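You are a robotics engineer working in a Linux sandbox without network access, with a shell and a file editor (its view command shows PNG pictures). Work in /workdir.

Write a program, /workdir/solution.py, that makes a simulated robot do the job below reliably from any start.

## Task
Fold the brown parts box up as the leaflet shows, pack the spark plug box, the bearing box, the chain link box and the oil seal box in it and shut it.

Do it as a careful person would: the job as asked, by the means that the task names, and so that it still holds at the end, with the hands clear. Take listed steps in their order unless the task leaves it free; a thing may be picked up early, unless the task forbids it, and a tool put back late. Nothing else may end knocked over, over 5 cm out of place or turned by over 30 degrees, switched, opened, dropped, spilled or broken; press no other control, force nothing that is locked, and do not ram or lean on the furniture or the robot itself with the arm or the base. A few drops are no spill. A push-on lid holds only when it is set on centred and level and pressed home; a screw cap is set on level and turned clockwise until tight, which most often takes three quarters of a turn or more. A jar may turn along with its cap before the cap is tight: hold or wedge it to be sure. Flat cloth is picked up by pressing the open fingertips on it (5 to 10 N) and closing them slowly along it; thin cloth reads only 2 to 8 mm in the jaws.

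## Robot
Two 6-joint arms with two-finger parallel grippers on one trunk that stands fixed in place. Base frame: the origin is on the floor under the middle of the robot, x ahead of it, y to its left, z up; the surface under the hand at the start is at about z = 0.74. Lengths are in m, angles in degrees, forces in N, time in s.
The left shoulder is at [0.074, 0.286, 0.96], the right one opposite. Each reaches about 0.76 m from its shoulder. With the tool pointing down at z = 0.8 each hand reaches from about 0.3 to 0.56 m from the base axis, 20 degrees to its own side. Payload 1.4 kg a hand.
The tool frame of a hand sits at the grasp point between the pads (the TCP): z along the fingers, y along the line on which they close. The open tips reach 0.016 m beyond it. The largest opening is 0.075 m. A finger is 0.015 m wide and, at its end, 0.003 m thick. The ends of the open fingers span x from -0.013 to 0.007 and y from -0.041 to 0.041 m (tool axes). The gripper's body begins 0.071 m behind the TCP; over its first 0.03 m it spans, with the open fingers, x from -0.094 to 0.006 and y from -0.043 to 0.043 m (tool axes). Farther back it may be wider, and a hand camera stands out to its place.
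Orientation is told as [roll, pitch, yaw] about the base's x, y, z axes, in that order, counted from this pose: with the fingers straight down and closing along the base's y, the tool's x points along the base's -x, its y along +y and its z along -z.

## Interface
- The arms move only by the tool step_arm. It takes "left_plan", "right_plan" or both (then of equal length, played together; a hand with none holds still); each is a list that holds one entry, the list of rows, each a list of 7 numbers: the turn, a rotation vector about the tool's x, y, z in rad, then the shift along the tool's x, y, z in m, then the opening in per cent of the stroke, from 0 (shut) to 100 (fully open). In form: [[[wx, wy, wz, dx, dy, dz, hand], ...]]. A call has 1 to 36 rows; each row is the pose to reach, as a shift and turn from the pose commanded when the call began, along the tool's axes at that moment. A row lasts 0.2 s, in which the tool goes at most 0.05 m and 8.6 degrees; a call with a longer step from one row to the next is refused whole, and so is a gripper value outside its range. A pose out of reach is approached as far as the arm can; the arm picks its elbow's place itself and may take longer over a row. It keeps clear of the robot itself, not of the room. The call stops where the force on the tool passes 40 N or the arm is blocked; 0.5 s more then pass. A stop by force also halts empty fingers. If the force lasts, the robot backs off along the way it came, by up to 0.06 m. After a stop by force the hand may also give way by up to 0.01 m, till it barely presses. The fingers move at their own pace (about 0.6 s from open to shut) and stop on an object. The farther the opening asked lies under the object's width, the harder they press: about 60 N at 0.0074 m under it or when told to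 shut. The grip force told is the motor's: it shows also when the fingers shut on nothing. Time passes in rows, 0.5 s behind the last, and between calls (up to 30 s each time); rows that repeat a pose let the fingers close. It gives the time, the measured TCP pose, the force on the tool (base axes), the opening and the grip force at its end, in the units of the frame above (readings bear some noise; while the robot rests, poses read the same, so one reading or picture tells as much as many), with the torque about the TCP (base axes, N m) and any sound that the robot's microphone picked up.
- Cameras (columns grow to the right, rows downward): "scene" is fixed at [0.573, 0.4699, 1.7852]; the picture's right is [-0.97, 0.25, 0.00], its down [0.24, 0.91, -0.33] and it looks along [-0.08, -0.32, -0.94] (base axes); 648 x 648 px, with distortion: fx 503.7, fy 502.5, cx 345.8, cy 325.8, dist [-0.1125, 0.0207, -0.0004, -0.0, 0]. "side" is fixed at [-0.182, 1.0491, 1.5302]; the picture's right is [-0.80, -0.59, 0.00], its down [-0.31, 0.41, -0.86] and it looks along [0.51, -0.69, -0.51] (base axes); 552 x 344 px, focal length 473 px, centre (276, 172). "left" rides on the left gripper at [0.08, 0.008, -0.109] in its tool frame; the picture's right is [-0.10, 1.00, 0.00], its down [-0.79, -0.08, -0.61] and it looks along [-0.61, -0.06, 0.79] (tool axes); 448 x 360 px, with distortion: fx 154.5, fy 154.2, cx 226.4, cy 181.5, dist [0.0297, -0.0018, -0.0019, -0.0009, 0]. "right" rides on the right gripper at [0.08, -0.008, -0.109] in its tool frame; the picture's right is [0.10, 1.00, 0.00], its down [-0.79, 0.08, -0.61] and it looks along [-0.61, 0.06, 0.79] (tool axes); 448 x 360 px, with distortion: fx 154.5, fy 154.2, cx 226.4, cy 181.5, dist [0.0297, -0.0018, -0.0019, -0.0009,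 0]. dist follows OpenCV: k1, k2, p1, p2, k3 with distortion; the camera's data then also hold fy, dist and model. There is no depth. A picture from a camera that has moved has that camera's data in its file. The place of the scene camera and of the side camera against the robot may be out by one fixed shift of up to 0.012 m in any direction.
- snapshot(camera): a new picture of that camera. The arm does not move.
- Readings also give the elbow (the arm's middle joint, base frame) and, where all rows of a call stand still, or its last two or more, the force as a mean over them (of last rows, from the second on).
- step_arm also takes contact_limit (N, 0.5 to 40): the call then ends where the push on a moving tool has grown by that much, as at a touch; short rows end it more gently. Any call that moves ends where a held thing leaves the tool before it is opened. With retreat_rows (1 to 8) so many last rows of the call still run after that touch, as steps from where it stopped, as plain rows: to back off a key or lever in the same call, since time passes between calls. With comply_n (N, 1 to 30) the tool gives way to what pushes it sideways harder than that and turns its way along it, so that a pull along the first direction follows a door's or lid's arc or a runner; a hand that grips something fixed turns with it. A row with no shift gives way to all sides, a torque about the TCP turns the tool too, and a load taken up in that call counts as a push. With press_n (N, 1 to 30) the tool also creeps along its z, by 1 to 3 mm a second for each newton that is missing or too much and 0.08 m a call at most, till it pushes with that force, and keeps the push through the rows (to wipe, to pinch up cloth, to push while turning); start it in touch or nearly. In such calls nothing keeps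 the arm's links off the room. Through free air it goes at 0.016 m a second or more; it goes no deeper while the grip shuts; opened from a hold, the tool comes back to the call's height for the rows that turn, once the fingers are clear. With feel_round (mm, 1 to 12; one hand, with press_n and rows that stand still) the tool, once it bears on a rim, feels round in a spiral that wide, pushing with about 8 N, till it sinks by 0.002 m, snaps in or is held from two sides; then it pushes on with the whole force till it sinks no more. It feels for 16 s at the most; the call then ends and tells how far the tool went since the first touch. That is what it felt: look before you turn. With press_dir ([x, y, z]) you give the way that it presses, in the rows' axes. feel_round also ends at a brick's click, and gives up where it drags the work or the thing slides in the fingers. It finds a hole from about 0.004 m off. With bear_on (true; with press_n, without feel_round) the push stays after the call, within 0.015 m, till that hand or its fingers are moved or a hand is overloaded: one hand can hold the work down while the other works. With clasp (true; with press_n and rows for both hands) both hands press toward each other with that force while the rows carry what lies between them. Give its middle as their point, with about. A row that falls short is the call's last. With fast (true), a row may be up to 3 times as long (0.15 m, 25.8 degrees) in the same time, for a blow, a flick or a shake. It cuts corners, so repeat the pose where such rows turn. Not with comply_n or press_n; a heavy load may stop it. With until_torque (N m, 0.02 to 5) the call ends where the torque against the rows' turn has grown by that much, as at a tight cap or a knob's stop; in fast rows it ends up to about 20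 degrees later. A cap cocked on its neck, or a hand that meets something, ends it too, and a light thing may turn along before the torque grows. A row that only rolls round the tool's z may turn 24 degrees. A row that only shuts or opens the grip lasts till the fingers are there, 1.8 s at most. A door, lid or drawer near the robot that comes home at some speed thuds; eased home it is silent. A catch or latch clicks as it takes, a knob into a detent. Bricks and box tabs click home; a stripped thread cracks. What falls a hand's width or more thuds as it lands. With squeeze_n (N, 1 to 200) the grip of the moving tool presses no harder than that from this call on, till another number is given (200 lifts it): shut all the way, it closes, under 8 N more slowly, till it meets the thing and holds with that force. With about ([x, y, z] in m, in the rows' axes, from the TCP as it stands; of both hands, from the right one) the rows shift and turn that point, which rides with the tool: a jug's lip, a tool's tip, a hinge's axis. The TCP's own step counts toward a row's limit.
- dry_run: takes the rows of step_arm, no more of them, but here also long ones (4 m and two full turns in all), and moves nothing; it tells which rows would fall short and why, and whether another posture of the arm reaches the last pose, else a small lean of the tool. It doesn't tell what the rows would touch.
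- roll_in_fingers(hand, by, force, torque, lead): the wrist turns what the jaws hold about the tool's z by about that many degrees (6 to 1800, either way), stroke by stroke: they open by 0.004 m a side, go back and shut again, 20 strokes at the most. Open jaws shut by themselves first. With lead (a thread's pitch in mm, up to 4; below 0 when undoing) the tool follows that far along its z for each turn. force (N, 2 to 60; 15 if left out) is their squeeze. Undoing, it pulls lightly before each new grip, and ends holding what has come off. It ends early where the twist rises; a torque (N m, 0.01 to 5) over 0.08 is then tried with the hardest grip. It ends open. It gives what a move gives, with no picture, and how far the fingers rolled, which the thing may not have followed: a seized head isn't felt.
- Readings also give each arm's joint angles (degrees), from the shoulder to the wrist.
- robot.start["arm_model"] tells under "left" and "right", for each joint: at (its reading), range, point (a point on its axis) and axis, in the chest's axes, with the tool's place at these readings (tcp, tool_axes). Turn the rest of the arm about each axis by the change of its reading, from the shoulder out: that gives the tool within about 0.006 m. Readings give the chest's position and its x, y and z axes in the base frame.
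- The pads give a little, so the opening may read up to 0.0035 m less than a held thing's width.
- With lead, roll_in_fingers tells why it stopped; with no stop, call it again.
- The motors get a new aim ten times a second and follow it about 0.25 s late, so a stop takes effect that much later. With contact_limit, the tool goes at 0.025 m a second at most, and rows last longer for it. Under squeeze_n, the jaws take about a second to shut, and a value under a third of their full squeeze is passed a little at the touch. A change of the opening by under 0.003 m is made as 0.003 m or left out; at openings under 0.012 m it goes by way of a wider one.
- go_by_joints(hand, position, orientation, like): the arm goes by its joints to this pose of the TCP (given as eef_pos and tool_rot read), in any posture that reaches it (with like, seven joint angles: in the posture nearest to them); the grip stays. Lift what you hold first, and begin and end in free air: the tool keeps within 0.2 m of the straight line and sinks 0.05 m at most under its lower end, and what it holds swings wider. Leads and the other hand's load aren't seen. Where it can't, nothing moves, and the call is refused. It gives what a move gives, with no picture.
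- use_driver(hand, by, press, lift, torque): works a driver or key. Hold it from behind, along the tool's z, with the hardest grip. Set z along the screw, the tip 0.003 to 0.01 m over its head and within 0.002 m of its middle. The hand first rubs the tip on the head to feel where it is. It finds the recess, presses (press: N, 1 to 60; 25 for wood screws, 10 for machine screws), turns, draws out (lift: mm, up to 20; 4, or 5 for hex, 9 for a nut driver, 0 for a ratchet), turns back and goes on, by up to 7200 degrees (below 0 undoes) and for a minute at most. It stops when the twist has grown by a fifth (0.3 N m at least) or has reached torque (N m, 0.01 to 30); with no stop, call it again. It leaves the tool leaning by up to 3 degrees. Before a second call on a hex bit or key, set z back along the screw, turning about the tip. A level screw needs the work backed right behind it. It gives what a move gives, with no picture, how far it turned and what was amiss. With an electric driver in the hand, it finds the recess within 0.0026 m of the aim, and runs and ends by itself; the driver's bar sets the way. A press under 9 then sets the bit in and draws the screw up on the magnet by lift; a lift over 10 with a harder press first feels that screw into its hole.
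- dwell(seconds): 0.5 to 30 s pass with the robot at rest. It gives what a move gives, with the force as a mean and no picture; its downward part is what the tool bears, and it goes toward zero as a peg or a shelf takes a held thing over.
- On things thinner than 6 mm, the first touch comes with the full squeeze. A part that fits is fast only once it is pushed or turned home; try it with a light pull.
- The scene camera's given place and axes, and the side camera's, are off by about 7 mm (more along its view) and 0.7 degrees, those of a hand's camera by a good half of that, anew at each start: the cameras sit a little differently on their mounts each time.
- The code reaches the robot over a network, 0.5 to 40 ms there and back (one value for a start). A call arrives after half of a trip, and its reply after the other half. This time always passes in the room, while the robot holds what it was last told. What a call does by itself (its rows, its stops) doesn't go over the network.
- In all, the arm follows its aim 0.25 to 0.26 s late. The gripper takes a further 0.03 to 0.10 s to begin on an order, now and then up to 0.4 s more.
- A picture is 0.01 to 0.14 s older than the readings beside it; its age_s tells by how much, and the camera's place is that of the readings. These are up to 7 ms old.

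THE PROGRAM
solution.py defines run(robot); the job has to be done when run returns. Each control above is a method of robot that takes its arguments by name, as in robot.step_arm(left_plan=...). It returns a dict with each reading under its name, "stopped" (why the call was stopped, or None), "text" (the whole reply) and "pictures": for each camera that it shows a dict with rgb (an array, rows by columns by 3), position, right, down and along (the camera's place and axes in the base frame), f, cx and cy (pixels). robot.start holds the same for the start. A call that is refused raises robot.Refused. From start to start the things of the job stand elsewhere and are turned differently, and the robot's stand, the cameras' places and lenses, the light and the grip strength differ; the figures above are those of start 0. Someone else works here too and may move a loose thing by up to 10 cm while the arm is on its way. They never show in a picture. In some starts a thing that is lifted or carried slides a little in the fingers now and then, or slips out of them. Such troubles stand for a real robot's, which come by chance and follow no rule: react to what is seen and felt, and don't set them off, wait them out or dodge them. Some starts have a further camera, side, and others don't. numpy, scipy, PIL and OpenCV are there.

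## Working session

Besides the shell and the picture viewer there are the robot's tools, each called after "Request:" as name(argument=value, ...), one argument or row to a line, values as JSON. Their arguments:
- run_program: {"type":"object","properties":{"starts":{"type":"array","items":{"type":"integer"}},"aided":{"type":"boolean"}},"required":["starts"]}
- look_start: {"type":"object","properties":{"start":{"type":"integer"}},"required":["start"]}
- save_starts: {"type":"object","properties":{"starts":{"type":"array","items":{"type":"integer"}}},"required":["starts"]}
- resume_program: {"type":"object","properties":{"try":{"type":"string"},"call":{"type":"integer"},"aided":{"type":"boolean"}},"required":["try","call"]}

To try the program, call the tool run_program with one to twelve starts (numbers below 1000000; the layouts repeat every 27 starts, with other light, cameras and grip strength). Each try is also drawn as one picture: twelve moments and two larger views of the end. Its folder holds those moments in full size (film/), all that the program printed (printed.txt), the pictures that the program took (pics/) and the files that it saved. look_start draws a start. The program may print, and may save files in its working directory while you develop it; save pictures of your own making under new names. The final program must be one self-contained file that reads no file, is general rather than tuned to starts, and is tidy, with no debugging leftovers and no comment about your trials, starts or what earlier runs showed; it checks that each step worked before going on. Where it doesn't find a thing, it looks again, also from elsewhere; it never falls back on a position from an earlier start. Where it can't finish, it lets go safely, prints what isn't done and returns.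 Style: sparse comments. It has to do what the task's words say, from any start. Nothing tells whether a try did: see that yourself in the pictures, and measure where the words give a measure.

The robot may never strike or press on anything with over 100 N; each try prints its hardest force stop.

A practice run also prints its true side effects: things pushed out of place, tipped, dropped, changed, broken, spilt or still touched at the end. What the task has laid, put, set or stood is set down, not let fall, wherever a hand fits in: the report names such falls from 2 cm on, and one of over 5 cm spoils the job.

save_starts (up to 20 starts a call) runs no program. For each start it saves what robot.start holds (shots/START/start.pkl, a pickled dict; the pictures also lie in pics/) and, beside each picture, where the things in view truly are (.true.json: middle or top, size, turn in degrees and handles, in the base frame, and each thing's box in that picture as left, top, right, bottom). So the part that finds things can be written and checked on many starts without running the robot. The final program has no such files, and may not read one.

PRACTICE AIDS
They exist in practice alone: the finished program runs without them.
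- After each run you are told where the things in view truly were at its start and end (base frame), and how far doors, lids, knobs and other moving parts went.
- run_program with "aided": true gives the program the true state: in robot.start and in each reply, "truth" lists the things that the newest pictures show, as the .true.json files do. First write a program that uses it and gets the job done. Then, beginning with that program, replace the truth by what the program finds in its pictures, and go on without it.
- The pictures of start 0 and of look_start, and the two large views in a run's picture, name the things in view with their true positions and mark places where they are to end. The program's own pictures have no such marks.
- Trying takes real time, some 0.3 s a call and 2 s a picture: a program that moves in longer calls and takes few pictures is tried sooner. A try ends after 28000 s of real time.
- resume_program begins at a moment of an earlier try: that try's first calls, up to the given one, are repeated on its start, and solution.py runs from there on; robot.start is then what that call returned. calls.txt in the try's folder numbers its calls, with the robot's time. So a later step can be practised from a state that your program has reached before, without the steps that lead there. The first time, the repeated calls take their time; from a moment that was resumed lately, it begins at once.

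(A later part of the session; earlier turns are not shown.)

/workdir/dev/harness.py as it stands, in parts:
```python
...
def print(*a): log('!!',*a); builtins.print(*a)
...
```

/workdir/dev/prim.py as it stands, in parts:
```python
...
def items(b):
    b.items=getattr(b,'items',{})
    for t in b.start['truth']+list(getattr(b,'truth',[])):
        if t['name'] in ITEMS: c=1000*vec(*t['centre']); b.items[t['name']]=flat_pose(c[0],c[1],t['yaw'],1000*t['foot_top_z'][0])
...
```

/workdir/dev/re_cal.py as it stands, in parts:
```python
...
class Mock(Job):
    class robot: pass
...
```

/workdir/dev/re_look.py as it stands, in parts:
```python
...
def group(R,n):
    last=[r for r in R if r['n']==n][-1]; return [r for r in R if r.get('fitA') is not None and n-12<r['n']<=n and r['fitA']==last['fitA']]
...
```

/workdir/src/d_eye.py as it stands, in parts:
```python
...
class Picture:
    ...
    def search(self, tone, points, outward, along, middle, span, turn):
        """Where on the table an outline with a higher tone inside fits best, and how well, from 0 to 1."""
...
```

```bash
cd /workdir && cat dev/sp.py; ls runs/111_start164 runs/111_start164/pics | head -150 | tr '\n' ' '; echo; grep -n "squeeze_n" runs/111_start164/calls.txt | cut -c1-200; echo;  grep -n "squeeze_n\|stopp" runs/111_start162/calls.txt | cut -c1-260
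```

```text
import sys,glob,cv2,numpy as np,re
# sp.py RUNDIR cam from to [cols] [x0 y0 x1 y1] [scale]
d,cam,a,b=sys.argv[1:5]; cols=int(sys.argv[5]) if len(sys.argv)>5 else 5
crop=list(map(int,sys.argv[6:10])) if len(sys.argv)>9 else None; sc=float(sys.argv[10]) if len(sys.argv)>10 else 1
ims=[]
for f in sorted(glob.glob(f'/workdir/runs/{d}/pics/*.png')):
    n,c=re.search(r'(\d+)_(\w+)\.png',f).groups()
    if int(a)<=int(n)<=int(b) and c in cam.split(','):
        i=cv2.imread(f)
        if crop and c=='scene': i=cv2.resize(i[crop[1]:crop[3],crop[0]:crop[2]],None,fx=sc,fy=sc,interpolation=cv2.INTER_CUBIC)
        i=(255*(i/max(np.percentile(i,99),60)).clip(0,1)**.75).astype('u1')
        cv2.putText(i,f'{n}{c[0]}',(5,18),0,.6,(0,255,255),2); ims.append(i)
h=max(i.shape[0] for i in ims); w=max(i.shape[1] for i in ims)
ims=[np.pad(i,((0,h-i.shape[0]),(0,w-i.shape[1]),(0,0))) for i in ims]; print(len(ims)); ims+=[ims[0]*0]*(-len(ims)%cols)
cv2.imwrite('/tmp/m.png',np.vstack([np.hstack(ims[i:i+cols]) for i in range(0,len(ims),cols)]))
runs/111_start164: calls.txt film film.png pics printed.txt solution.py  runs/111_start164/pics: 000_left.json 000_left.png 000_right.json 000_right.png 000_scene.json 000_scene.png 000_side.json 000_side.png 004_scene.json 004_scene.png 005_scene.json 005_scene.png 007_left.json 007_left.png 010_left.json 010_left.png 012_left.json 012_left.png 016_right.json 016_right.png 019_right.json 019_right.png 021_right.json 021_right.png 024_scene.json 024_scene.png 029_scene.json 029_scene.png 030_left.json 030_left.png 031_right.json 031_right.png 042_scene.json 042_scene.png 043_left.json 043_left.png 044_right.json 044_right.png 048_scene.json 048_scene.png 049_left.json 049_left.png 050_right.json 050_right.png 062_scene.json 062_scene.png 063_left.json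 063_left.png 064_right.json 064_right.png 068_scene.json 068_scene.png 069_left.json 069_left.png 070_right.json 070_right.png 080_scene.json 080_scene.png 081_left.json 081_left.png 082_right.json 082_right.png 086_scene.json 086_scene.png 087_left.json 087_left.png 088_right.json 088_right.png 099_scene.json 099_scene.png 100_left.json 100_left.png 101_right.json 101_right.png 105_scene.json 105_scene.png 106_left.json 106_left.png 107_right.json 107_right.png 114_scene.json 114_scene.png 115_left.json 115_left.png 116_right.json 116_right.png 119_scene.json 119_scene.png 121_left.json 121_left.png 123_left.json 123_left.png 126_left.json 126_left.png 128_left.json 128_left.png 130_left.json 130_left.png 132_left.json 132_left.png 135_left.json 135_left.png 137_left.json 137_left.png 141_right.json 141_right.png 143_right.json 143_right.png 145_right.json 145_right.png 148_right.json 148_right.png 150_right.json 150_right.png 152_right.json 152_right.png 155_right.json 155_right.png 157_right.json 157_right.png 159_scene.json 159_scene.png 162_scene.json 162_scene.png 163_left.json 163_left.png 166_scene.json 166_scene.png 167_left.json 167_left.png 172_scene.json 172_scene.png 173_left.json 173_left.png 174_right.json 174_right.png 180_scene.json 180_scene.png 181_left.json 181_left.png 184_scene.json 
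```

```bash
cd /workdir && ls runs/111_start164/pics | grep png | tail -90 | tr '\n' ' '; echo; sed -n 300,310p runs/111_start164/calls.txt; ls runs/111_start162/pics | grep png | tail -90 | tr '\n' ' '; grep -n -i "force\|stop" runs/111_start162/calls.txt | head
```

```text
263_scene.png 264_left.png 267_scene.png 268_left.png 284_scene.png 285_left.png 289_scene.png 290_left.png 295_scene.png 296_left.png 299_scene.png 300_left.png 303_scene.png 304_left.png 314_scene.png 315_left.png 318_scene.png 319_right.png 322_scene.png 323_right.png 333_scene.png 334_right.png 337_scene.png 338_left.png 345_scene.png 346_left.png 349_scene.png 350_left.png 353_scene.png 354_left.png 356_scene.png 357_left.png 360_scene.png 361_left.png 364_right.png 370_scene.png 371_right.png 375_right.png 377_right.png 383_scene.png 384_right.png 388_right.png 390_right.png 396_scene.png 397_right.png 401_right.png 403_right.png 414_scene.png 416_left.png 419_right.png 422_right.png 428_scene.png 429_right.png 433_right.png 436_scene.png 437_left.png 442_scene.png 443_left.png 446_scene.png 447_right.png 457_scene.png 458_left.png 461_scene.png 462_left.png 470_scene.png 471_left.png 481_scene.png 482_right.png 485_scene.png 486_right.png 494_scene.png 495_right.png 507_scene.png 508_left.png 511_scene.png 512_right.png 520_scene.png 521_right.png 526_scene.png 527_left.png 528_right.png 531_scene.png 532_left.png 533_right.png 540_scene.png 541_left.png 542_right.png 550_scene.png 552_left.png 555_right.png 
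300 446.7 s step_arm
301 447.5 s step_arm
302 448.2 s step_arm
303 451.7 s dwell
304 454.0 s step_arm
305 455.5 s step_arm
306 455.5 s snapshot
307 455.7 s snapshot
308 460.1 s step_arm
309 462.5 s step_arm
310 462.5 s snapshot
227_scene.png 228_left.png 231_scene.png 232_left.png 235_scene.png 236_left.png 246_scene.png 247_left.png 250_scene.png 251_right.png 254_scene.png 255_right.png 265_scene.png 266_right.png 269_scene.png 270_left.png 277_scene.png 278_left.png 281_scene.png 282_left.png 285_scene.png 286_left.png 288_scene.png 289_left.png 292_scene.png 293_left.png 296_right.png 302_scene.png 303_right.png 307_right.png 309_right.png 315_scene.png 316_right.png 320_right.png 322_right.png 332_scene.png 334_left.png 337_right.png 340_right.png 347_scene.png 348_right.png 352_right.png 354_right.png 360_scene.png 361_right.png 365_right.png 368_scene.png 369_left.png 374_scene.png 375_left.png 378_scene.png 379_right.png 389_scene.png 390_left.png 393_scene.png 394_left.png 402_scene.png 403_left.png 413_scene.png 414_right.png 417_scene.png 418_left.png 423_scene.png 424_left.png 427_scene.png 428_right.png 436_scene.png 437_right.png 449_scene.png 450_left.png 453_scene.png 454_left.png 459_scene.png 460_left.png 463_scene.png 464_right.png 472_scene.png 473_right.png 478_scene.png 479_left.png 480_right.png 483_scene.png 484_left.png 485_right.png 492_scene.png 493_left.png 494_right.png 502_scene.png 504_left.png 507_right.png 
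```

```bash
cd /workdir && python dev/sp.py 111_start164 right,scene 396 436 4 130 60 430 300 1.5 && cp /tmp/m.png /tmp/a.png; python dev/sp.py 111_start162 right,scene 315 352 4 200 100 500 340 1.5; cp /tmp/m.png /tmp/b.png
```

```text
11
10
```

View /tmp/a.png

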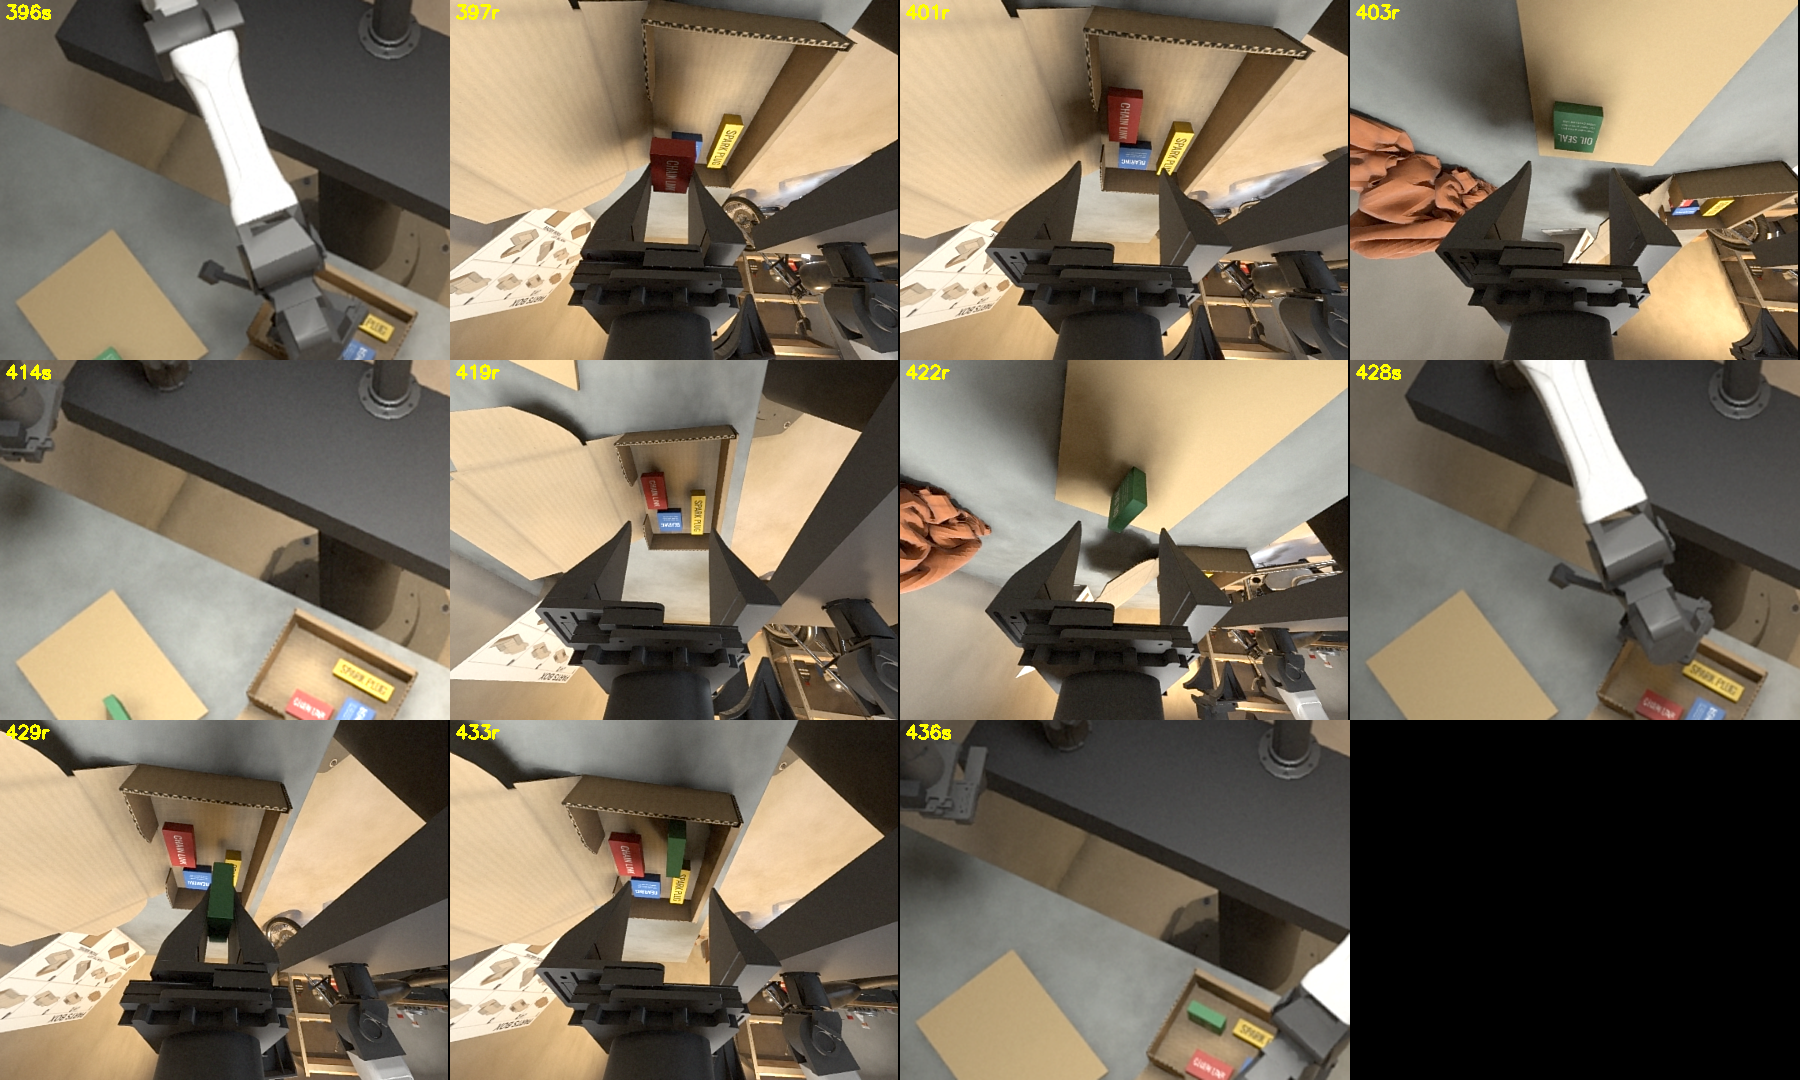

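View /tmp/b.png

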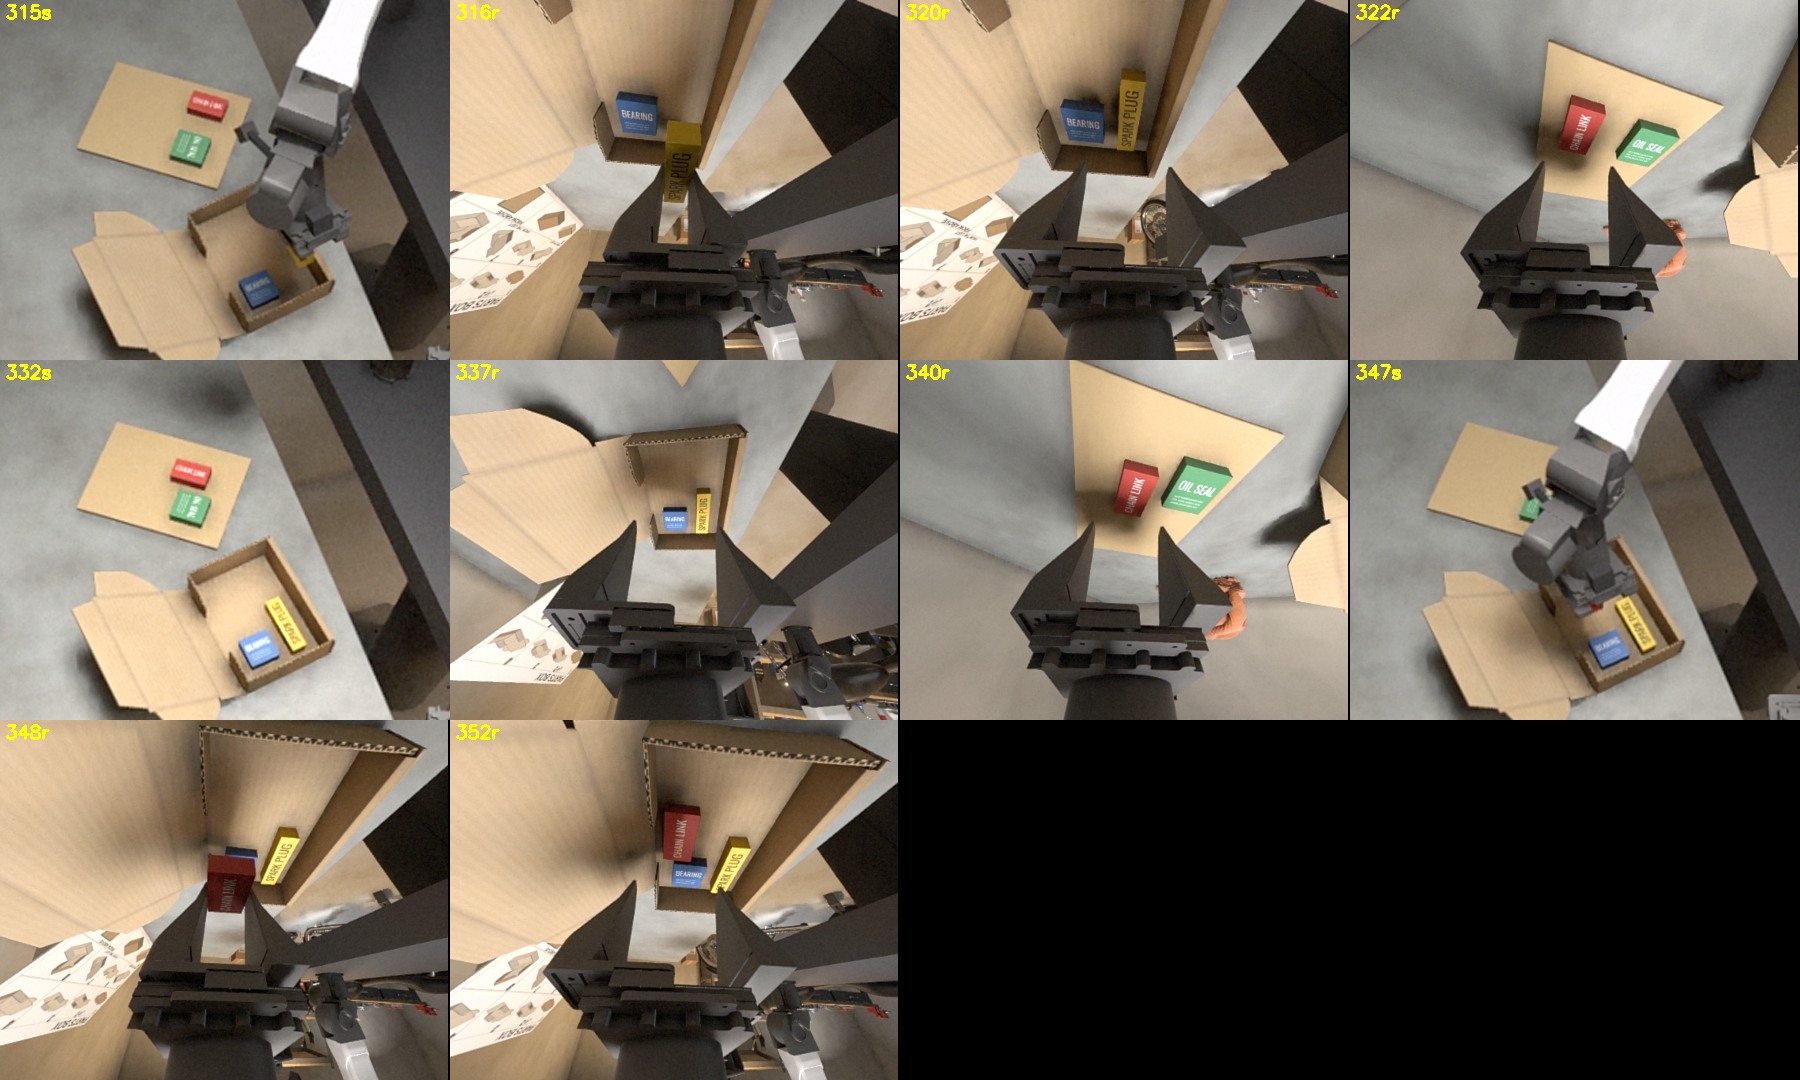

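```bash
cd /workdir && cat src/c_arm.py; cat dev/build.py; ls dev
```

```text
from b_card import *  # build: drop

JOINTS = [0, 1, 3, 4, 5, 6]
STIFFNESS = vec(350, 350, 300, 50, 20, 15) * 1000 * np.pi / 180
FRICTION = vec(0.08, 0.27, 0.12, 0.6, 0.6, 0.6)
STROKE = 75.0
TIP = vec(2, 0, 16)


def beads(*capsules):
    return np.array([[*p, r] for a, b, r in capsules for p in np.linspace(a, b, 2 + int(norm(vec(*a) - b) / r))])


FINGER = beads(((3, 0, 10), (-4, 0, -10), 7), ((-8, 0, -16), (-14, 0, -28), 14), ((-20, 0, -38), (-32, 0, -52), 22),
               ((-5, 0, -40), (-8, 0, -60), 18))
HAND = beads(((-55, 0, -58), (-60, 0, -60), 22), ((-43, 0, -105), (-43, 0, -165), 32),
             *[((-80, y, -86), (-8, y, -86), 17) for y in (-29, 0, 29)],
             ((-15, 0, -150), (85, 0, -132), 7), ((92, 0, -124), (93, 0, -126), 21))


def camera_pose(data):
    return pose(nearest_rotation([data["right"], data["down"], data["along"]]).T, 1000 * vec(*data["position"]))


class Arm:
    def __init__(self, start, side):
        self.side = side  # build: drop
        self.name = "left" if side == LEFT else "right"
        model = start["arm_model"][self.name]
        chest = 1000 * vec(*start["chest position"])
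        self.at = np.array(model["at"])[JOINTS]
        self.low, self.high = np.array(model["range"])[JOINTS].T + [[4], [-4]]
        self.low[2], self.high[2] = 34, 160
        self.points = 1000 * np.array(model["point"])[JOINTS] + chest
        self.axes = unit(np.array(model["axis"])[JOINTS])
        self.tool = pose(nearest_rotation(model["tool_axes"]).T, 1000 * vec(*model["tcp"]) + chest)
        self.offset, self.shift = np.zeros(6), np.zeros(3)
        self.q = np.array(start[self.name + "_joint angles"])[JOINTS]
        self.read(start)
        self.settle()
        self.opening, self.load = self.width, 0
        self.told_mount = self.mount = inv(self.reading) @ camera_pose(start["pictures"][self.name])

    def read(self, reply):
        n = self.name
        R = Rotation.from_euler("xyz", reply[n + "_tool_rot"], degrees=True).as_matrix() @ DOWN
        self.reading = pose(R, 1000 * vec(*reply[n + "_eef_pos"]))
        self.q = np.array(reply[n + "_joint angles"])[JOINTS]
        self.width = 1000 * reply[n + "_width"]
        self.force = vec(*reply[n + "_force"])
        self.torque = 1000 * vec(*reply[n + "_wrist_torque"])  # build: drop

    def settle(self, q=None):
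        self.aim = self.goal = self.q if q is None else q
        self.drag, self.push = np.zeros(6), np.zeros(3)

    def chain(self, q):
        T, points, axes = np.eye(4), [], []
        for p, a, d in zip(self.points, self.axes, q - self.at):
            points.append(apply(T, p))
            axes.append(T[:3, :3] @ a)
            T = T @ turn_about(a, p, d)
        return T @ self.tool, np.array(points), np.array(axes)

    def fk(self, q):
        return self.chain(q)[0]

    def jacobian(self, q, tip=TIP):
        """The true tool pose at these motor angles, and how the tip shifts and turns with each."""
        T, points, axes = self.chain(q + self.offset)
        return pose(None, self.shift) @ T, np.radians(cross(axes, apply(T, tip) - points)).T, axes.T

    @property
    def now(self):
        return self.jacobian(self.q)[0]

    def tip(self, tip=TIP):
        return apply(self.now, tip)

    def relaxed(self, opening=None):
        return Way(self.tip(), self.now[:3, :3], opening=opening)

    def bulk(self, q, opening=0.0):
        """Spheres (x, y, z, radius) that cover the arm."""
        T, points, axes = self.chain(q + self.offset)
        _, shoulder, elbow, wrist, knuckle, _ = points
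        crook = elbow + 55 * cross(unit(wrist - elbow), axes[2])
        links = beads((shoulder, elbow, 45), (crook, wrist, 40), (wrist - 15 * axes[3], wrist + 15 * axes[3], 36),
                      (wrist, knuckle, 32), (knuckle + 22 * axes[4], knuckle - 34 * axes[4], 34))
        hand = np.vstack([FINGER + (0, opening / 2, 0, 0), FINGER - (0, opening / 2, 0, 0), HAND, (*TIP, self.load)])
        return np.vstack([np.c_[apply(T, hand[:, :3]), hand[:, 3]], links]) + [*self.shift, 0]

    def solve(self, point, R, tip=TIP, q=None):
        """Motor angles that bring the tip to the point; the tool leans off R where the joints need it."""
        q = np.clip(np.r_[self.goal[:5], 0] if q is None else q, self.low, self.high)
        for _ in range(60):
            T, Jp, Jr = self.jacobian(q, tip)
            miss = point - apply(T, tip)
            J = np.vstack([Jp, 0.15 * Jr])
            e = np.r_[miss, 0.15 * rotvec(R @ T[:3, :3].T)]
            free = np.ones(6, bool)
            for _ in range(3):
                A = J * free
                step = np.linalg.solve(A.T @ A + 0.004 * np.eye(6), A.T @ e)
                stuck = free & (((q >= self.high) & (step > 0)) | ((q <= self.low) & (step < 0)))
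                if not stuck.any():
                    break
                free &= ~stuck
            size = np.abs(step).max()
            q = np.clip(q + step * min(1, 15 / (size + 1e-9)), self.low, self.high)
            if size < 0.02:
                break
        T = self.jacobian(q)[0]
        return q, norm(point - apply(T, tip)), norm(rotvec(R @ T[:3, :3].T))

    def spring(self, q, force, tip):
        """How far the joints' aim has to lie beyond q for the tip to push with that force."""
        return np.degrees(self.jacobian(q, tip)[1].T @ force) / STIFFNESS

    def lacking(self, way, direction):
        """The further push along a direction that would bring the tip to its place."""
        give = direction @ self.jacobian(self.q, way.tip)[1] @ self.spring(self.q, direction, way.tip)
        return direction @ (way.point - self.tip(way.tip)) / give


def gap(a, b):
    return (norm(a[:, None, :3] - b[:, :3]) - a[:, 3:] - b[:, 3]).min()


class Way:
    """A place for a fingertip in the base frame, with the push it is to give there."""

    def __init__(self, point, R, tip=TIP, opening=None, push=(0, 0, 0), speed=150):
        self.point, self.R, self.tip, self.opening = vec(*point), R, vec(*tip), opening
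        self.push, self.speed = vec(*push), speed

    def moved(self, by):
        return Way(self.point + by, self.R, self.tip, self.opening)

    def backed(self, by):
        return self.moved(-by * self.R[:, 2])


class Rig:
    def __init__(self, robot):
        self.robot = robot
        self.arms = {s: Arm(robot.start, s) for s in (LEFT, RIGHT)}
        self.text, self.clicks = "", 0

    def call(self, control, **arguments):
        try:
            reply = getattr(self.robot, control)(**arguments)
        except self.robot.Refused as refusal:
            for arm in self.arms.values():
                arm.settle()
            raise Failed(f"{control} was refused: {refusal}")
        if "left_eef_pos" in reply:
            self.text = reply["text"]
            self.clicks += sum(line.count("click") for line in self.text.splitlines() if line.startswith("heard"))
            for arm in self.arms.values():
                arm.read(reply)
        return reply

    def wait(self, seconds):
        self.call("dwell", seconds=seconds)

    def jump(self, side, q):
        arm = self.arms[side]
        T = arm.fk(q)
        self.call("go_by_joints", hand=arm.name, position=(T[:3, 3] / 1000).tolist(),
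                  orientation=Rotation.from_matrix(T[:3, :3] @ DOWN).as_euler("xyz", degrees=True).tolist(),
                  like=np.insert(q, 2, 0).tolist())
        arm.settle(q)

    def plan(self, side, ways):
        """For each way, rows of (goal, drag, push, aim, opening) that lead the arm there."""
        arm = self.arms[side]
        q, drag, push, aim, opening = arm.goal, arm.drag, arm.push, arm.aim, arm.opening
        legs = []
        for way in ways:
            rows = []
            legs.append(rows)
            end, miss, _ = arm.solve(way.point, way.R, way.tip, q)
            if miss > 6:
                raise Failed(f"the {arm.name} hand can't reach {np.round(way.point)}")
            A, B = (arm.jacobian(k)[0] @ pose(None, way.tip) for k in (q, end))
            if (way.opening or 0) > opening:
                opening = min(max(opening, arm.width), way.opening)
            push0, opening0 = push, opening
            opening1 = opening if way.opening is None else way.opening
            steps = max(norm(B[:3, 3] - A[:3, 3]) / (0.2 * way.speed), norm(rotvec(A[:3, :3].T @ B[:3, :3])) / 6,
                        norm(way.push - push) / 6, abs(opening1 - opening) / 25, 1)
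            for t in np.linspace(0, 1, int(np.ceil(steps)) + 1)[1:]:
                T = blend(A, B, t)
                last, q = q, end if t == 1 else arm.solve(T[:3, 3], T[:3, :3], way.tip, q)[0]
                drag = np.clip(drag + 3 * (q - last), -FRICTION, FRICTION)
                push, opening = push0 + t * (way.push - push0), opening0 + t * (opening1 - opening0)
                before, aim = aim, np.clip(q + drag + arm.spring(q, push, way.tip), arm.low - 3, arm.high + 3)
                D = inv(arm.fk(before)) @ arm.fk(aim)
                parts = int(max(norm(D[:3, 3]) / 45, norm(rotvec(D[:3, :3])) / 8)) + 1
                rows += [(q, drag, push, before + (aim - before) * (k + 1) / parts, opening) for k in range(parts)]
        return legs

    def play(self, plans, **options):
        plans = {s: rows for s, rows in plans.items() if rows}
        length = max(map(len, plans.values()), default=0)
        queue = [{s: rows[min(i, len(rows) - 1)] for s, rows in plans.items()} for i in range(length)]
        standing = {s: (arm.goal, arm.drag, arm.push, arm.aim, arm.opening) for s, arm in self.arms.items()}
        for _ in range(length + 3):
            if not queue:
                break
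            batch, queue = queue[:36], queue[36:]
            arguments = dict(options)
            for s in batch[0]:
                arm = self.arms[s]
                back, steps = inv(arm.fk(arm.aim)), []
                for row in batch:
                    arm.goal, arm.drag, arm.push, arm.aim, arm.opening = row[s]
                    D = back @ arm.fk(arm.aim)
                    steps.append([*np.radians(rotvec(D[:3, :3])).tolist(), *(D[:3, 3] / 1000).tolist(),
                                  float(np.clip(100 * arm.opening / STROKE, 0, 100))])
                arguments[arm.name + "_plan"] = [steps]
            stopped = self.call("step_arm", **arguments)["stopped"]
            if stopped or "out of reach" in self.text:
                for s in self.arms if stopped else plans:
                    self.arms[s].settle()
                if "left the tool" not in (stopped or ""):
                    raise Failed(f"the arm stopped: {stopped or 'out of reach'}")
                if self.arms[RIGHT].load:
                    self.arms[RIGHT].load = 0
                    raise Failed("the small box has slipped out")
                # Card that slides out of the jaws stops both arms, and they take up their ways again.
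                rest = [{**standing, **row} for row in batch[int(re.search(r"row (\d+)", stopped)[1]) - 1:] + queue]
                queue = [{s: (*row[:3], (row[3] + self.arms[s].q) / 2, row[4]) for s, row in rest[0].items()}] + rest

    def move(self, ways, **options):
        plans = {s: self.plan(s, w) for s, w in ways.items()}
        if len({len(legs) for legs in plans.values()}) == 1:
            for legs in zip(*plans.values()):
                n = max(map(len, legs))
                for rows in legs:
                    rows[:] = [rows[i * len(rows) // n] for i in range(n)]
        self.play({s: sum(legs, []) for s, legs in plans.items()}, **options)

    def room(self, spheres):
        """How much room the spheres have toward the table and the robot's stand."""
        x, _, z, r = spheres.T
        return min((z - r).min() - TABLE, np.maximum(x - r - 165, z - r - 880).min())

    def route(self, side, way):
        """The shortest clear path through the joints, by way of raised and drawn-back places."""
        arm, other = self.arms[side], self.arms[-side]
        others, opening = other.bulk(other.q, other.width), max(arm.opening, way.opening or 0)
        end, miss, _ = arm.solve(way.point, way.R, way.tip)
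        if miss > 6:
            raise Failed(f"the {arm.name} hand can't reach {np.round(way.point)}")

        def room(q):
            spheres = arm.bulk(q, opening)
            return min(self.room(spheres), gap(spheres, others) - 15)

        def stops(q):
            T = arm.jacobian(q)[0]
            shifts = [-60 * T[:3, 2], 60 * Z, 130 * Z, 60 * Z - 90 * T[:3, 2], (0, -side * 90, 100), (-40, -side * 150, 140)]
            return [q] + [arm.solve(apply(T, TIP) + d, T[:3, :3], TIP, q)[0] for d in shifts]

        def length(path):
            return np.abs(np.diff(path, axis=0) * (3, 3, 2, 1, 1, 0.7)).max(1).sum()

        def shortfall(path, limit):
            worst, done, total = 0, 0, length(path)
            for a, b in zip(path, path[1:]):
                step = length([a, b])
                for t in np.linspace(0, 1, int(step / 6) + 2)[1:]:
                    wanted = min(25, first + (done + t * step) / 3, last + (total - done - t * step) / 3)
                    worst = max(worst, wanted - room(a + t * (b - a)))
                    if worst >= limit:
                        return worst
                done += step
            return worst

        first, last = room(arm.goal) - 3, room(end) - 3
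        best, least = None, np.inf
        for path in sorted(([arm.goal, a, b, end] for a in stops(arm.goal) for b in stops(end)), key=length):
            short = shortfall(path, least)
            if short < least:
                best, least = path, short
            if least == 0:
                break
        self.least = least  # build: drop
        if least > 25:
            raise Failed(f"no clear way for the {arm.name} hand")
        return best

    def travel(self, side, way, **options):
        arm, rows = self.arms[side], []
        path, aim = self.route(side, way), arm.aim
        opening = arm.opening if way.opening is None else way.opening
        for a, b in zip(path, path[1:]):
            drag = np.clip(3 * (b - a), -FRICTION, FRICTION)
            while np.abs(b - a).max() > 1e-6:
                step = b + drag - aim
                pace = norm(arm.jacobian(aim)[1] @ step) / 36, norm(arm.jacobian(aim)[2] @ step) / 7, np.abs(step).max() / 9
                aim = aim + step / max(1, *pace)
                rows.append((aim - drag, drag, np.zeros(3), aim, opening))
                if max(pace) <= 1:
                    break
        self.play({side: rows or [(arm.goal, arm.drag, arm.push, aim, opening)]}, **options)
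import glob,re,sys
def build(keep=False):
    out=[]
    for f in sorted(glob.glob('/workdir/src/*.py')):
        L=[l for l in open(f) if '# build: drop' not in l or (keep and not l.startswith('from '))]
        out.append(''.join(L).strip('\n'))
    return '\n\n\n'.join(out)+'\n'
if __name__=='__main__':
    mode=sys.argv[1] if len(sys.argv)>1 else 'final'
    s=build(mode!='final')
    if mode!='final': s+=f'\n\nARGS={sys.argv[2:]!r}\n'+open('/workdir/dev/harness.py').read()
    open('/workdir/solution.py','w').write(s); compile(s,'solution.py','exec'); print(mode,len(s.splitlines()),'lines')
__pycache__
base.py
bot0.py
build.py
cal0.pkl
cal0.py
cal1.py
cal2.py
cal3.py
d1.py
dry.py
ends.py
exp.py
final_100.py
final_102.py
final_104.py
final_111.py
fing.py
flatfit.py
gl
gs
handview.py
harness.py
herr.py
herr2.py
items_test.py
l2
l7.py
lab.py
lay.py
layouts.pkl
lc
leaf.py
lg
ll
ls_
margin.py
mont.py
offs.pkl
prim.py
r19.py
re_cal.py
re_fin.py
re_inspect.py
re_look.py
re_mount.py
show.py
sj.py
sp.py
src_100
src_102
strain.py
sub.py
tmpl.py
view.py
vis.py
```

```bash
cd /workdir && python - <<'E'
import glob,re
for run,lo,hi in (('111_start164',396,422),('111_start162',315,340)):
    pics=sorted(f for f in glob.glob(f'runs/{run}/pics/*.png') if '/000_' not in f)
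    calls=[l.split() for l in open(f'runs/{run}/calls.txt') if l[0].isdigit()]
    k=0;out=[]
    for c in calls:
        p=''
        if c[3]=='snapshot': p=pics[k].split('/')[-1]; k+=1
        n=int(re.search(r'(\d+)_[a-z]+.png',pics[max(k-1,0)]).group(1))
        if lo<=n<=hi: out.append(' '.join(c)+' '+p)
    print(run); print('\n'.join(out))
E
```

```text
111_start164
369 558.1 s snapshot 396_scene.png
370 558.3 s snapshot 397_right.png
371 560.8 s step_arm 
372 562.7 s step_arm 
373 564.0 s step_arm 
374 564.0 s snapshot 401_right.png
375 567.7 s step_arm 
376 567.8 s snapshot 403_right.png
377 569.1 s step_arm 
378 570.6 s step_arm 
379 577.0 s step_arm 
380 577.7 s step_arm 
381 579.4 s step_arm 
382 580.2 s step_arm 
383 580.9 s step_arm 
384 584.0 s step_arm 
385 584.7 s go_by_joints 
386 585.5 s go_by_joints 
387 585.5 s snapshot 414_scene.png
388 589.0 s step_arm 
389 589.0 s snapshot 416_left.png
390 591.7 s step_arm 
391 595.3 s step_arm 
392 595.3 s snapshot 419_right.png
393 598.8 s step_arm 
394 603.5 s step_arm 
395 603.6 s snapshot 422_right.png
396 605.0 s step_arm 
397 606.6 s step_arm 
398 612.3 s step_arm 
399 613.5 s step_arm 
400 616.2 s step_arm 
111_start162
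290 467.0 s snapshot 315_scene.png
291 467.2 s snapshot 316_right.png
292 469.6 s step_arm 
293 471.5 s step_arm 
294 472.9 s step_arm 
295 472.9 s snapshot 320_right.png
296 477.4 s step_arm 
297 477.4 s snapshot 322_right.png
298 478.5 s step_arm 
299 480.7 s step_arm 
300 481.5 s step_arm 
301 483.2 s step_arm 
302 484.0 s step_arm 
303 484.7 s step_arm 
304 487.2 s step_arm 
305 487.9 s go_by_joints 
306 488.6 s go_by_joints 
307 488.7 s snapshot 332_scene.png
308 492.2 s step_arm 
309 492.2 s snapshot 334_left.png
310 495.2 s step_arm 
311 498.3 s step_arm 
312 498.3 s snapshot 337_right.png
313 501.2 s step_arm 
314 504.9 s step_arm 
315 504.9 s snapshot 340_right.png
316 505.9 s step_arm 
317 507.2 s step_arm 
318 511.2 s step_arm 
319 512.3 s step_arm 
320 517.5 s step_arm 
```

```bash
cd /workdir && cp -r src dev/src_111 && cat > dev/probe.py <<'E'
def run(robot):
    print(robot.start["text"])
    for c in ("right", "scene"):
        r = robot.snapshot(camera=c)
        for t in r.get("truth", []):
            if "box" in t["name"] and "parts" not in t["name"] or "board" in t["name"]: print(c, {k: v for k, v in t.items() if k != "box"})
E
cp dev/probe.py solution.py
```

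```text
(no output)
```

Request:
resume_program(
  try="111_start162",
  call=299,
  aided=true,
)

```text
start 162: the program ran to its end; ended at 481 s after 2 calls; force stops 1, the hardest at 41 N; side effects: pk link is still touched; picture: runs/112_start162/film.png
truly, at the start (base frame, m): brown parts box middle [0.434, 0.036, 0.741], turned -108.0 degrees; spark plug box middle [0.468, -0.347, 0.76], turned 53.0 degrees; brown parts box inside top [0.436, 0.035, 0.743], turned -108.0 degrees; bearing box middle [0.519, -0.279, 0.758], turned 53.0 degrees; chain link box middle [0.375, -0.277, 0.758], turned 53.0 degrees; oil seal box middle [0.426, -0.209, 0.757], turned 53.0 degrees; brown parts box inner wall middle [0.287, 0.083, 0.741], turned to -0.0 degrees (shut 90.0, open 0.0); brown parts box wall top middle [0.314, 0.074, 0.741], turned to -0.0 degrees (shut 90.0, open 0.0); brown parts box front wall middle [0.341, 0.065, 0.741], turned to -0.0 degrees (shut 90.0, open 0.0); brown parts box right front ear middle [0.304, -0.051, 0.741], turned to -0.0 degrees (shut 90.0, open 0.0); brown parts box right side middle [0.397, -0.08, 0.741], turned to 0.0 degrees (shut 90.0, open 0.0); brown parts box left front ear middle [0.378, 0.182, 0.741], turned to -0.0 degrees (shut 90.0, open 0.0); brown parts box left side middle [0.471, 0.152, 0.741], turned to 0.0 degrees (shut 90.0, open 0.0); order board middle [0.449, -0.276, 0.744], turned 53.0 degrees; brown parts box back wall middle [0.527, 0.006, 0.741], turned to -0.0 degrees (shut 90.0, open 0.0); brown parts box right back ear middle [0.489, -0.11, 0.741], turned to 0.0 degrees (shut 90.0, open 0.0)
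truly, at the end (base frame, m): brown parts box middle [0.389, 0.003, 0.741], turned -81.0 degrees; spark plug box middle [0.354, 0.029, 0.754], turned -172.0 degrees; brown parts box inside top [0.39, 0.003, 0.743], turned -81.0 degrees; bearing box middle [0.404, 0.052, 0.752], turned -173.0 degrees; chain link box middle [0.406, -0.27, 0.758], turned 53.0 degrees; oil seal box middle [0.427, -0.209, 0.757], turned 53.0 degrees; order board middle [0.449, -0.276, 0.744], turned 53.0 degrees; brown parts box right side middle [0.403, -0.093, 0.767], turned to 90.0 degrees (shut 90.0, open 0.0); brown parts box right front ear middle [0.331, -0.074, 0.767], turned to 89.6 degrees (shut 90.0, open 0.0); brown parts box right back ear middle [0.466, -0.054, 0.767], turned to 90.0 degrees (shut 90.0, open 0.0); brown parts box wall top middle [0.321, -0.008, 0.793], turned to 89.9 degrees (shut 90.0, open 0.0); brown parts box inner wall middle [0.325, -0.007, 0.767], turned to 89.3 degrees (shut 90.0, open 0.0); brown parts box front wall middle [0.318, -0.008, 0.767], turned to 89.4 degrees (shut 90.0, open 0.0); brown parts box right lid wing middle [0.569, -0.082, 0.817], turned to 0.1 degrees (shut 90.0, open 0.0); brown parts box back wall middle [0.479, 0.017, 0.757], turned to 38.5 degrees (shut 90.0, open 0.0); brown parts box left side middle [0.374, 0.098, 0.767], turned to 90.9 degrees (shut 90.0, open 0.0)
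truly, parts that move: brown parts box inner wall turns from 90 (shut) to 0 (open) degrees: -0 at the start, -0 to 109.3 on the way, 89.3 at the end; brown parts box wall top turns from 90 (shut) to 0 (open) degrees: -0 at the start, -0 to 98.1 on the way, 89.9 at the end; brown parts box front wall turns from 90 (shut) to 0 (open) degrees: -0 at the start, -0 to 90.6 on the way, 89.4 at the end; brown parts box right front ear turns from 90 (shut) to 0 (open) degrees: -0 at the start, -77.9 to 157.3 on the way, 89.6 at the end; brown parts box right side turns from 90 (shut) to 0 (open) degrees: 0 at the start, 0 to 160.9 on the way, 90 at the end; brown parts box left front ear turns from 90 (shut) to 0 (open) degrees: -0 at the start, -77.7 to 157.5 on the way, 89.6 at the end; brown parts box left side turns from 90 (shut) to 0 (open) degrees: 0 at the start, 0 to 160.8 on the way, 90.9 at the end; brown parts box back wall turns from 90 (shut) to 0 (open) degrees: -0 at the start, -1.1 to 90.5 on the way, 38.5 at the end
clock: 480.7
left_eef_pos: [0.2462, 0.3455, 0.9626]
left_tool_rot: [0.4, -1.4, -20.2]
left_force: [0.3, -0.7, 0.0]
left_wrist_torque: [-0.01, -0.04, -0.03]
left_width: 0.0
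left_finger_force: 46.1
left_joint angles: [-7.8, -10.5, 0.0, 117.8, 71.3, 89.7, -28.0]
left_elbow: [0.0319, 0.2959, 1.22]
right_eef_pos: [0.3683, -0.275, 0.7867]
right_tool_rot: [1.9, -20.8, -35.6]
right_force: [1.8, -0.2, 7.2]
right_wrist_torque: [0.23, -0.02, 0.0]
right_width: 0.0599
right_finger_force: 0.0
right_joint angles: [6.0, 17.1, 0.0, 133.4, 12.4, 102.1, 39.5]
right_elbow: [0.1571, -0.29, 1.212]
right joints allow a turn about the tool's z of: [80.0, -170.0]
chest position: [-0.0001, 0.0002, 0.96]
chest axes: [[1.0, 0.0, 0.0002], [0.0, 1.0, -0.0001], [-0.0002, 0.0001, 1.0]]
stops so far: 1, the hardest at 41 N
stopped in row 4 (right hand): the force on the tool passed its limit at 41 N (the readings are from after the stop); the commanded pose is now the measured one
right {'name': 'spark plug box', 'centre': [0.354, 0.029, 0.754], 'size': [0.023, 0.088, 0.022], 'yaw': -172.0, 'tilt': 0, 'foot_top_z': [0.743, 0.765]}
right {'name': 'bearing box', 'centre': [0.404, 0.052, 0.752], 'size': [0.046, 0.046, 0.018], 'yaw': -173.0, 'tilt': 0, 'foot_top_z': [0.743, 0.761]}
right {'name': 'chain link box', 'centre': [0.406, -0.27, 0.758], 'size': [0.036, 0.06, 0.018], 'yaw': 53.0, 'tilt': 0, 'foot_top_z': [0.749, 0.767]}
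right {'name': 'oil seal box', 'centre': [0.427, -0.209, 0.757], 'size': [0.05, 0.054, 0.017], 'yaw': 53.0, 'tilt': 0, 'foot_top_z': [0.749, 0.766]}
right {'name': 'order board', 'centre': [0.449, -0.276, 0.744], 'size': [0.18, 0.24, 0.009], 'yaw': 53.0, 'tilt': 0, 'foot_top_z': [0.74, 0.749]}
scene {'name': 'spark plug box', 'centre': [0.354, 0.029, 0.754], 'size': [0.023, 0.088, 0.022], 'yaw': -172.0, 'tilt': 0, 'foot_top_z': [0.743, 0.765]}
scene {'name': 'bearing box', 'centre': [0.404, 0.052, 0.752], 'size': [0.046, 0.046, 0.018], 'yaw': -173.0, 'tilt': 0, 'foot_top_z': [0.743, 0.761]}
scene {'name': 'chain link box', 'centre': [0.406, -0.27, 0.758], 'size': [0.036, 0.06, 0.018], 'yaw': 53.0, 'tilt': 0, 'foot_top_z': [0.749, 0.767]}
scene {'name': 'oil seal box', 'centre': [0.427, -0.209, 0.757], 'size': [0.05, 0.054, 0.017], 'yaw': 53.0, 'tilt': 0, 'foot_top_z': [0.749, 0.766]}
scene {'name': 'order board', 'centre': [0.449, -0.276, 0.744], 'size': [0.18, 0.24, 0.009], 'yaw': 53.0, 'tilt': 0, 'foot_top_z': [0.74, 0.749]}
```

Request:
resume_program(
  try="111_start164",
  call=378,
  aided=true,
)

```text
start 164: the program ran to its end; ended at 571 s after 2 calls; force stops 0; side effects: pk seal is still touched; picture: runs/113_start164/film.png
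truly, at the start (base frame, m): brown parts box middle [0.522, 0.152, 0.741], turned 30.0 degrees; spark plug box middle [0.427, -0.219, 0.76], turned -25.0 degrees; brown parts box inside top [0.521, 0.153, 0.743], turned 30.0 degrees; bearing box middle [0.504, -0.255, 0.758], turned -25.0 degrees; chain link box middle [0.477, -0.114, 0.758], turned -25.0 degrees; oil seal box middle [0.554, -0.15, 0.757], turned -25.0 degrees; brown parts box left back ear middle [0.367, 0.174, 0.741], turned to 0.0 degrees (shut 90.0, open 0.0); order board middle [0.493, -0.185, 0.744], turned -25.0 degrees; brown parts box left side middle [0.416, 0.09, 0.741], turned to 0.0 degrees (shut 90.0, open 0.0); brown parts box left lid wing middle [0.329, 0.262, 0.741], turned to 0.0 degrees (shut 90.0, open 0.0); brown parts box left front ear middle [0.465, 0.006, 0.741], turned to -0.0 degrees (shut 90.0, open 0.0); brown parts box back wall middle [0.473, 0.236, 0.741], turned to -0.0 degrees (shut 90.0, open 0.0); brown parts box lid middle [0.426, 0.315, 0.741], turned to 0.0 degrees (shut 90.0, open 0.0); brown parts box front wall middle [0.57, 0.068, 0.741], turned to -0.0 degrees (shut 90.0, open 0.0); brown parts box lid flap middle [0.382, 0.391, 0.741], turned to 0.0 degrees (shut 90.0, open 0.0); brown parts box wall top middle [0.585, 0.043, 0.741], turned to -0.0 degrees (shut 90.0, open 0.0)
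truly, at the end (base frame, m): brown parts box middle [0.359, 0.107, 0.741], turned -93.0 degrees; spark plug box middle [0.328, 0.142, 0.754], turned -3.0 degrees; brown parts box inside top [0.361, 0.107, 0.743], turned -93.0 degrees; bearing box middle [0.383, 0.155, 0.752], turned -3.0 degrees; chain link box middle [0.399, 0.091, 0.752], turned -3.0 degrees; oil seal box middle [0.498, -0.126, 0.757], turned -31.0 degrees; order board middle [0.493, -0.185, 0.744], turned -25.0 degrees; brown parts box right lid wing middle [0.522, -0.012, 0.814], turned to 0.1 degrees (shut 90.0, open 0.0); brown parts box right back ear middle [0.424, 0.036, 0.767], turned to 89.6 degrees (shut 90.0, open 0.0); brown parts box right side middle [0.354, 0.01, 0.767], turned to 90.0 degrees (shut 90.0, open 0.0); brown parts box lid middle [0.525, 0.099, 0.812], turned to -0.1 degrees (shut 90.0, open 0.0); brown parts box left front ear middle [0.294, 0.177, 0.767], turned to 89.6 degrees (shut 90.0, open 0.0); brown parts box lid flap middle [0.595, 0.095, 0.864], turned to 0.3 degrees (shut 90.0, open 0.0); brown parts box left side middle [0.364, 0.203, 0.767], turned to 90.3 degrees (shut 90.0, open 0.0); brown parts box back wall middle [0.451, 0.102, 0.757], turned to 36.8 degrees (shut 90.0, open 0.0); brown parts box wall top middle [0.291, 0.11, 0.793], turned to 90.5 degrees (shut 90.0, open 0.0)
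truly, parts that move: brown parts box left back ear turns from 90 (shut) to 0 (open) degrees: 0 at the start, -78.9 to 157.9 on the way, 89.9 at the end; brown parts box left side turns from 90 (shut) to 0 (open) degrees: 0 at the start, 0 to 161.5 on the way, 90.3 at the end; brown parts box left lid wing turns from 90 (shut) to 0 (open) degrees: 0 at the start, 0 to 4 on the way, 1.5 at the end; brown parts box left front ear turns from 90 (shut) to 0 (open) degrees: -0 at the start, -78.9 to 155.1 on the way, 89.6 at the end; brown parts box back wall turns from 90 (shut) to 0 (open) degrees: -0 at the start, -1.1 to 89.7 on the way, 36.8 at the end; brown parts box lid turns from 90 (shut) to 0 (open) degrees: 0 at the start, -0.1 to 0.3 on the way, -0.1 at the end; brown parts box front wall turns from 90 (shut) to 0 (open) degrees: -0 at the start, -0 to 90.6 on the way, 89.4 at the end; brown parts box lid flap turns from 90 (shut) to 0 (open) degrees: 0 at the start, 0 to 0.3 on the way, 0.3 at the end
clock: 570.6
left_eef_pos: [0.2402, 0.347, 0.9639]
left_tool_rot: [-0.7, 0.6, -18.5]
left_force: [3.5, 1.7, 1.9]
left_wrist_torque: [-0.07, 0.02, 0.07]
left_width: 0.0
left_finger_force: 40.5
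left_joint angles: [-8.7, -9.6, 0.0, 117.1, 73.3, 89.7, -27.2]
left_elbow: [0.036, 0.2961, 1.2201]
right_eef_pos: [0.5512, -0.1532, 0.78]
right_tool_rot: [0.5, -21.4, 65.6]
right_force: [-0.3, -2.4, 16.5]
right_wrist_torque: [0.16, 0.65, 0.21]
right_width: 0.075
right_finger_force: 0.1
right_joint angles: [14.8, 57.9, 0.0, 63.8, 44.8, 73.3, -48.8]
right_elbow: [0.295, -0.238, 1.1001]
right joints allow a turn about the tool's z of: [170.0, -70.0]
chest position: [-0.0003, -0.0001, 0.9601]
chest axes: [[1.0, 0.0, 0.0003], [0.0, 1.0, 0.0], [-0.0003, 0.0, 1.0]]
right {'name': 'spark plug box', 'centre': [0.328, 0.142, 0.754], 'size': [0.023, 0.088, 0.022], 'yaw': -3.0, 'tilt': 0, 'foot_top_z': [0.743, 0.765]}
right {'name': 'bearing box', 'centre': [0.383, 0.155, 0.752], 'size': [0.046, 0.046, 0.018], 'yaw': -3.0, 'tilt': 0, 'foot_top_z': [0.743, 0.761]}
right {'name': 'chain link box', 'centre': [0.399, 0.091, 0.752], 'size': [0.036, 0.06, 0.018], 'yaw': -3.0, 'tilt': 0, 'foot_top_z': [0.743, 0.761]}
right {'name': 'oil seal box', 'centre': [0.498, -0.126, 0.757], 'size': [0.05, 0.054, 0.017], 'yaw': -31.0, 'tilt': 0, 'foot_top_z': [0.749, 0.766]}
right {'name': 'order board', 'centre': [0.493, -0.185, 0.744], 'size': [0.18, 0.24, 0.009], 'yaw': -25.0, 'tilt': 0, 'foot_top_z': [0.74, 0.749]}
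scene {'name': 'spark plug box', 'centre': [0.328, 0.142, 0.754], 'size': [0.023, 0.088, 0.022], 'yaw': -3.0, 'tilt': 0, 'foot_top_z': [0.743, 0.765]}
scene {'name': 'bearing box', 'centre': [0.383, 0.155, 0.752], 'size': [0.046, 0.046, 0.018], 'yaw': -3.0, 'tilt': 0, 'foot_top_z': [0.743, 0.761]}
scene {'name': 'chain link box', 'centre': [0.399, 0.091, 0.752], 'size': [0.036, 0.06, 0.018], 'yaw': -3.0, 'tilt': 0, 'foot_top_z': [0.743, 0.761]}
scene {'name': 'oil seal box', 'centre': [0.498, -0.126, 0.757], 'size': [0.05, 0.054, 0.017], 'yaw': -31.0, 'tilt': 0, 'foot_top_z': [0.749, 0.766]}
scene {'name': 'order board', 'centre': [0.493, -0.185, 0.744], 'size': [0.18, 0.24, 0.009], 'yaw': -25.0, 'tilt': 0, 'foot_top_z': [0.74, 0.749]}
```

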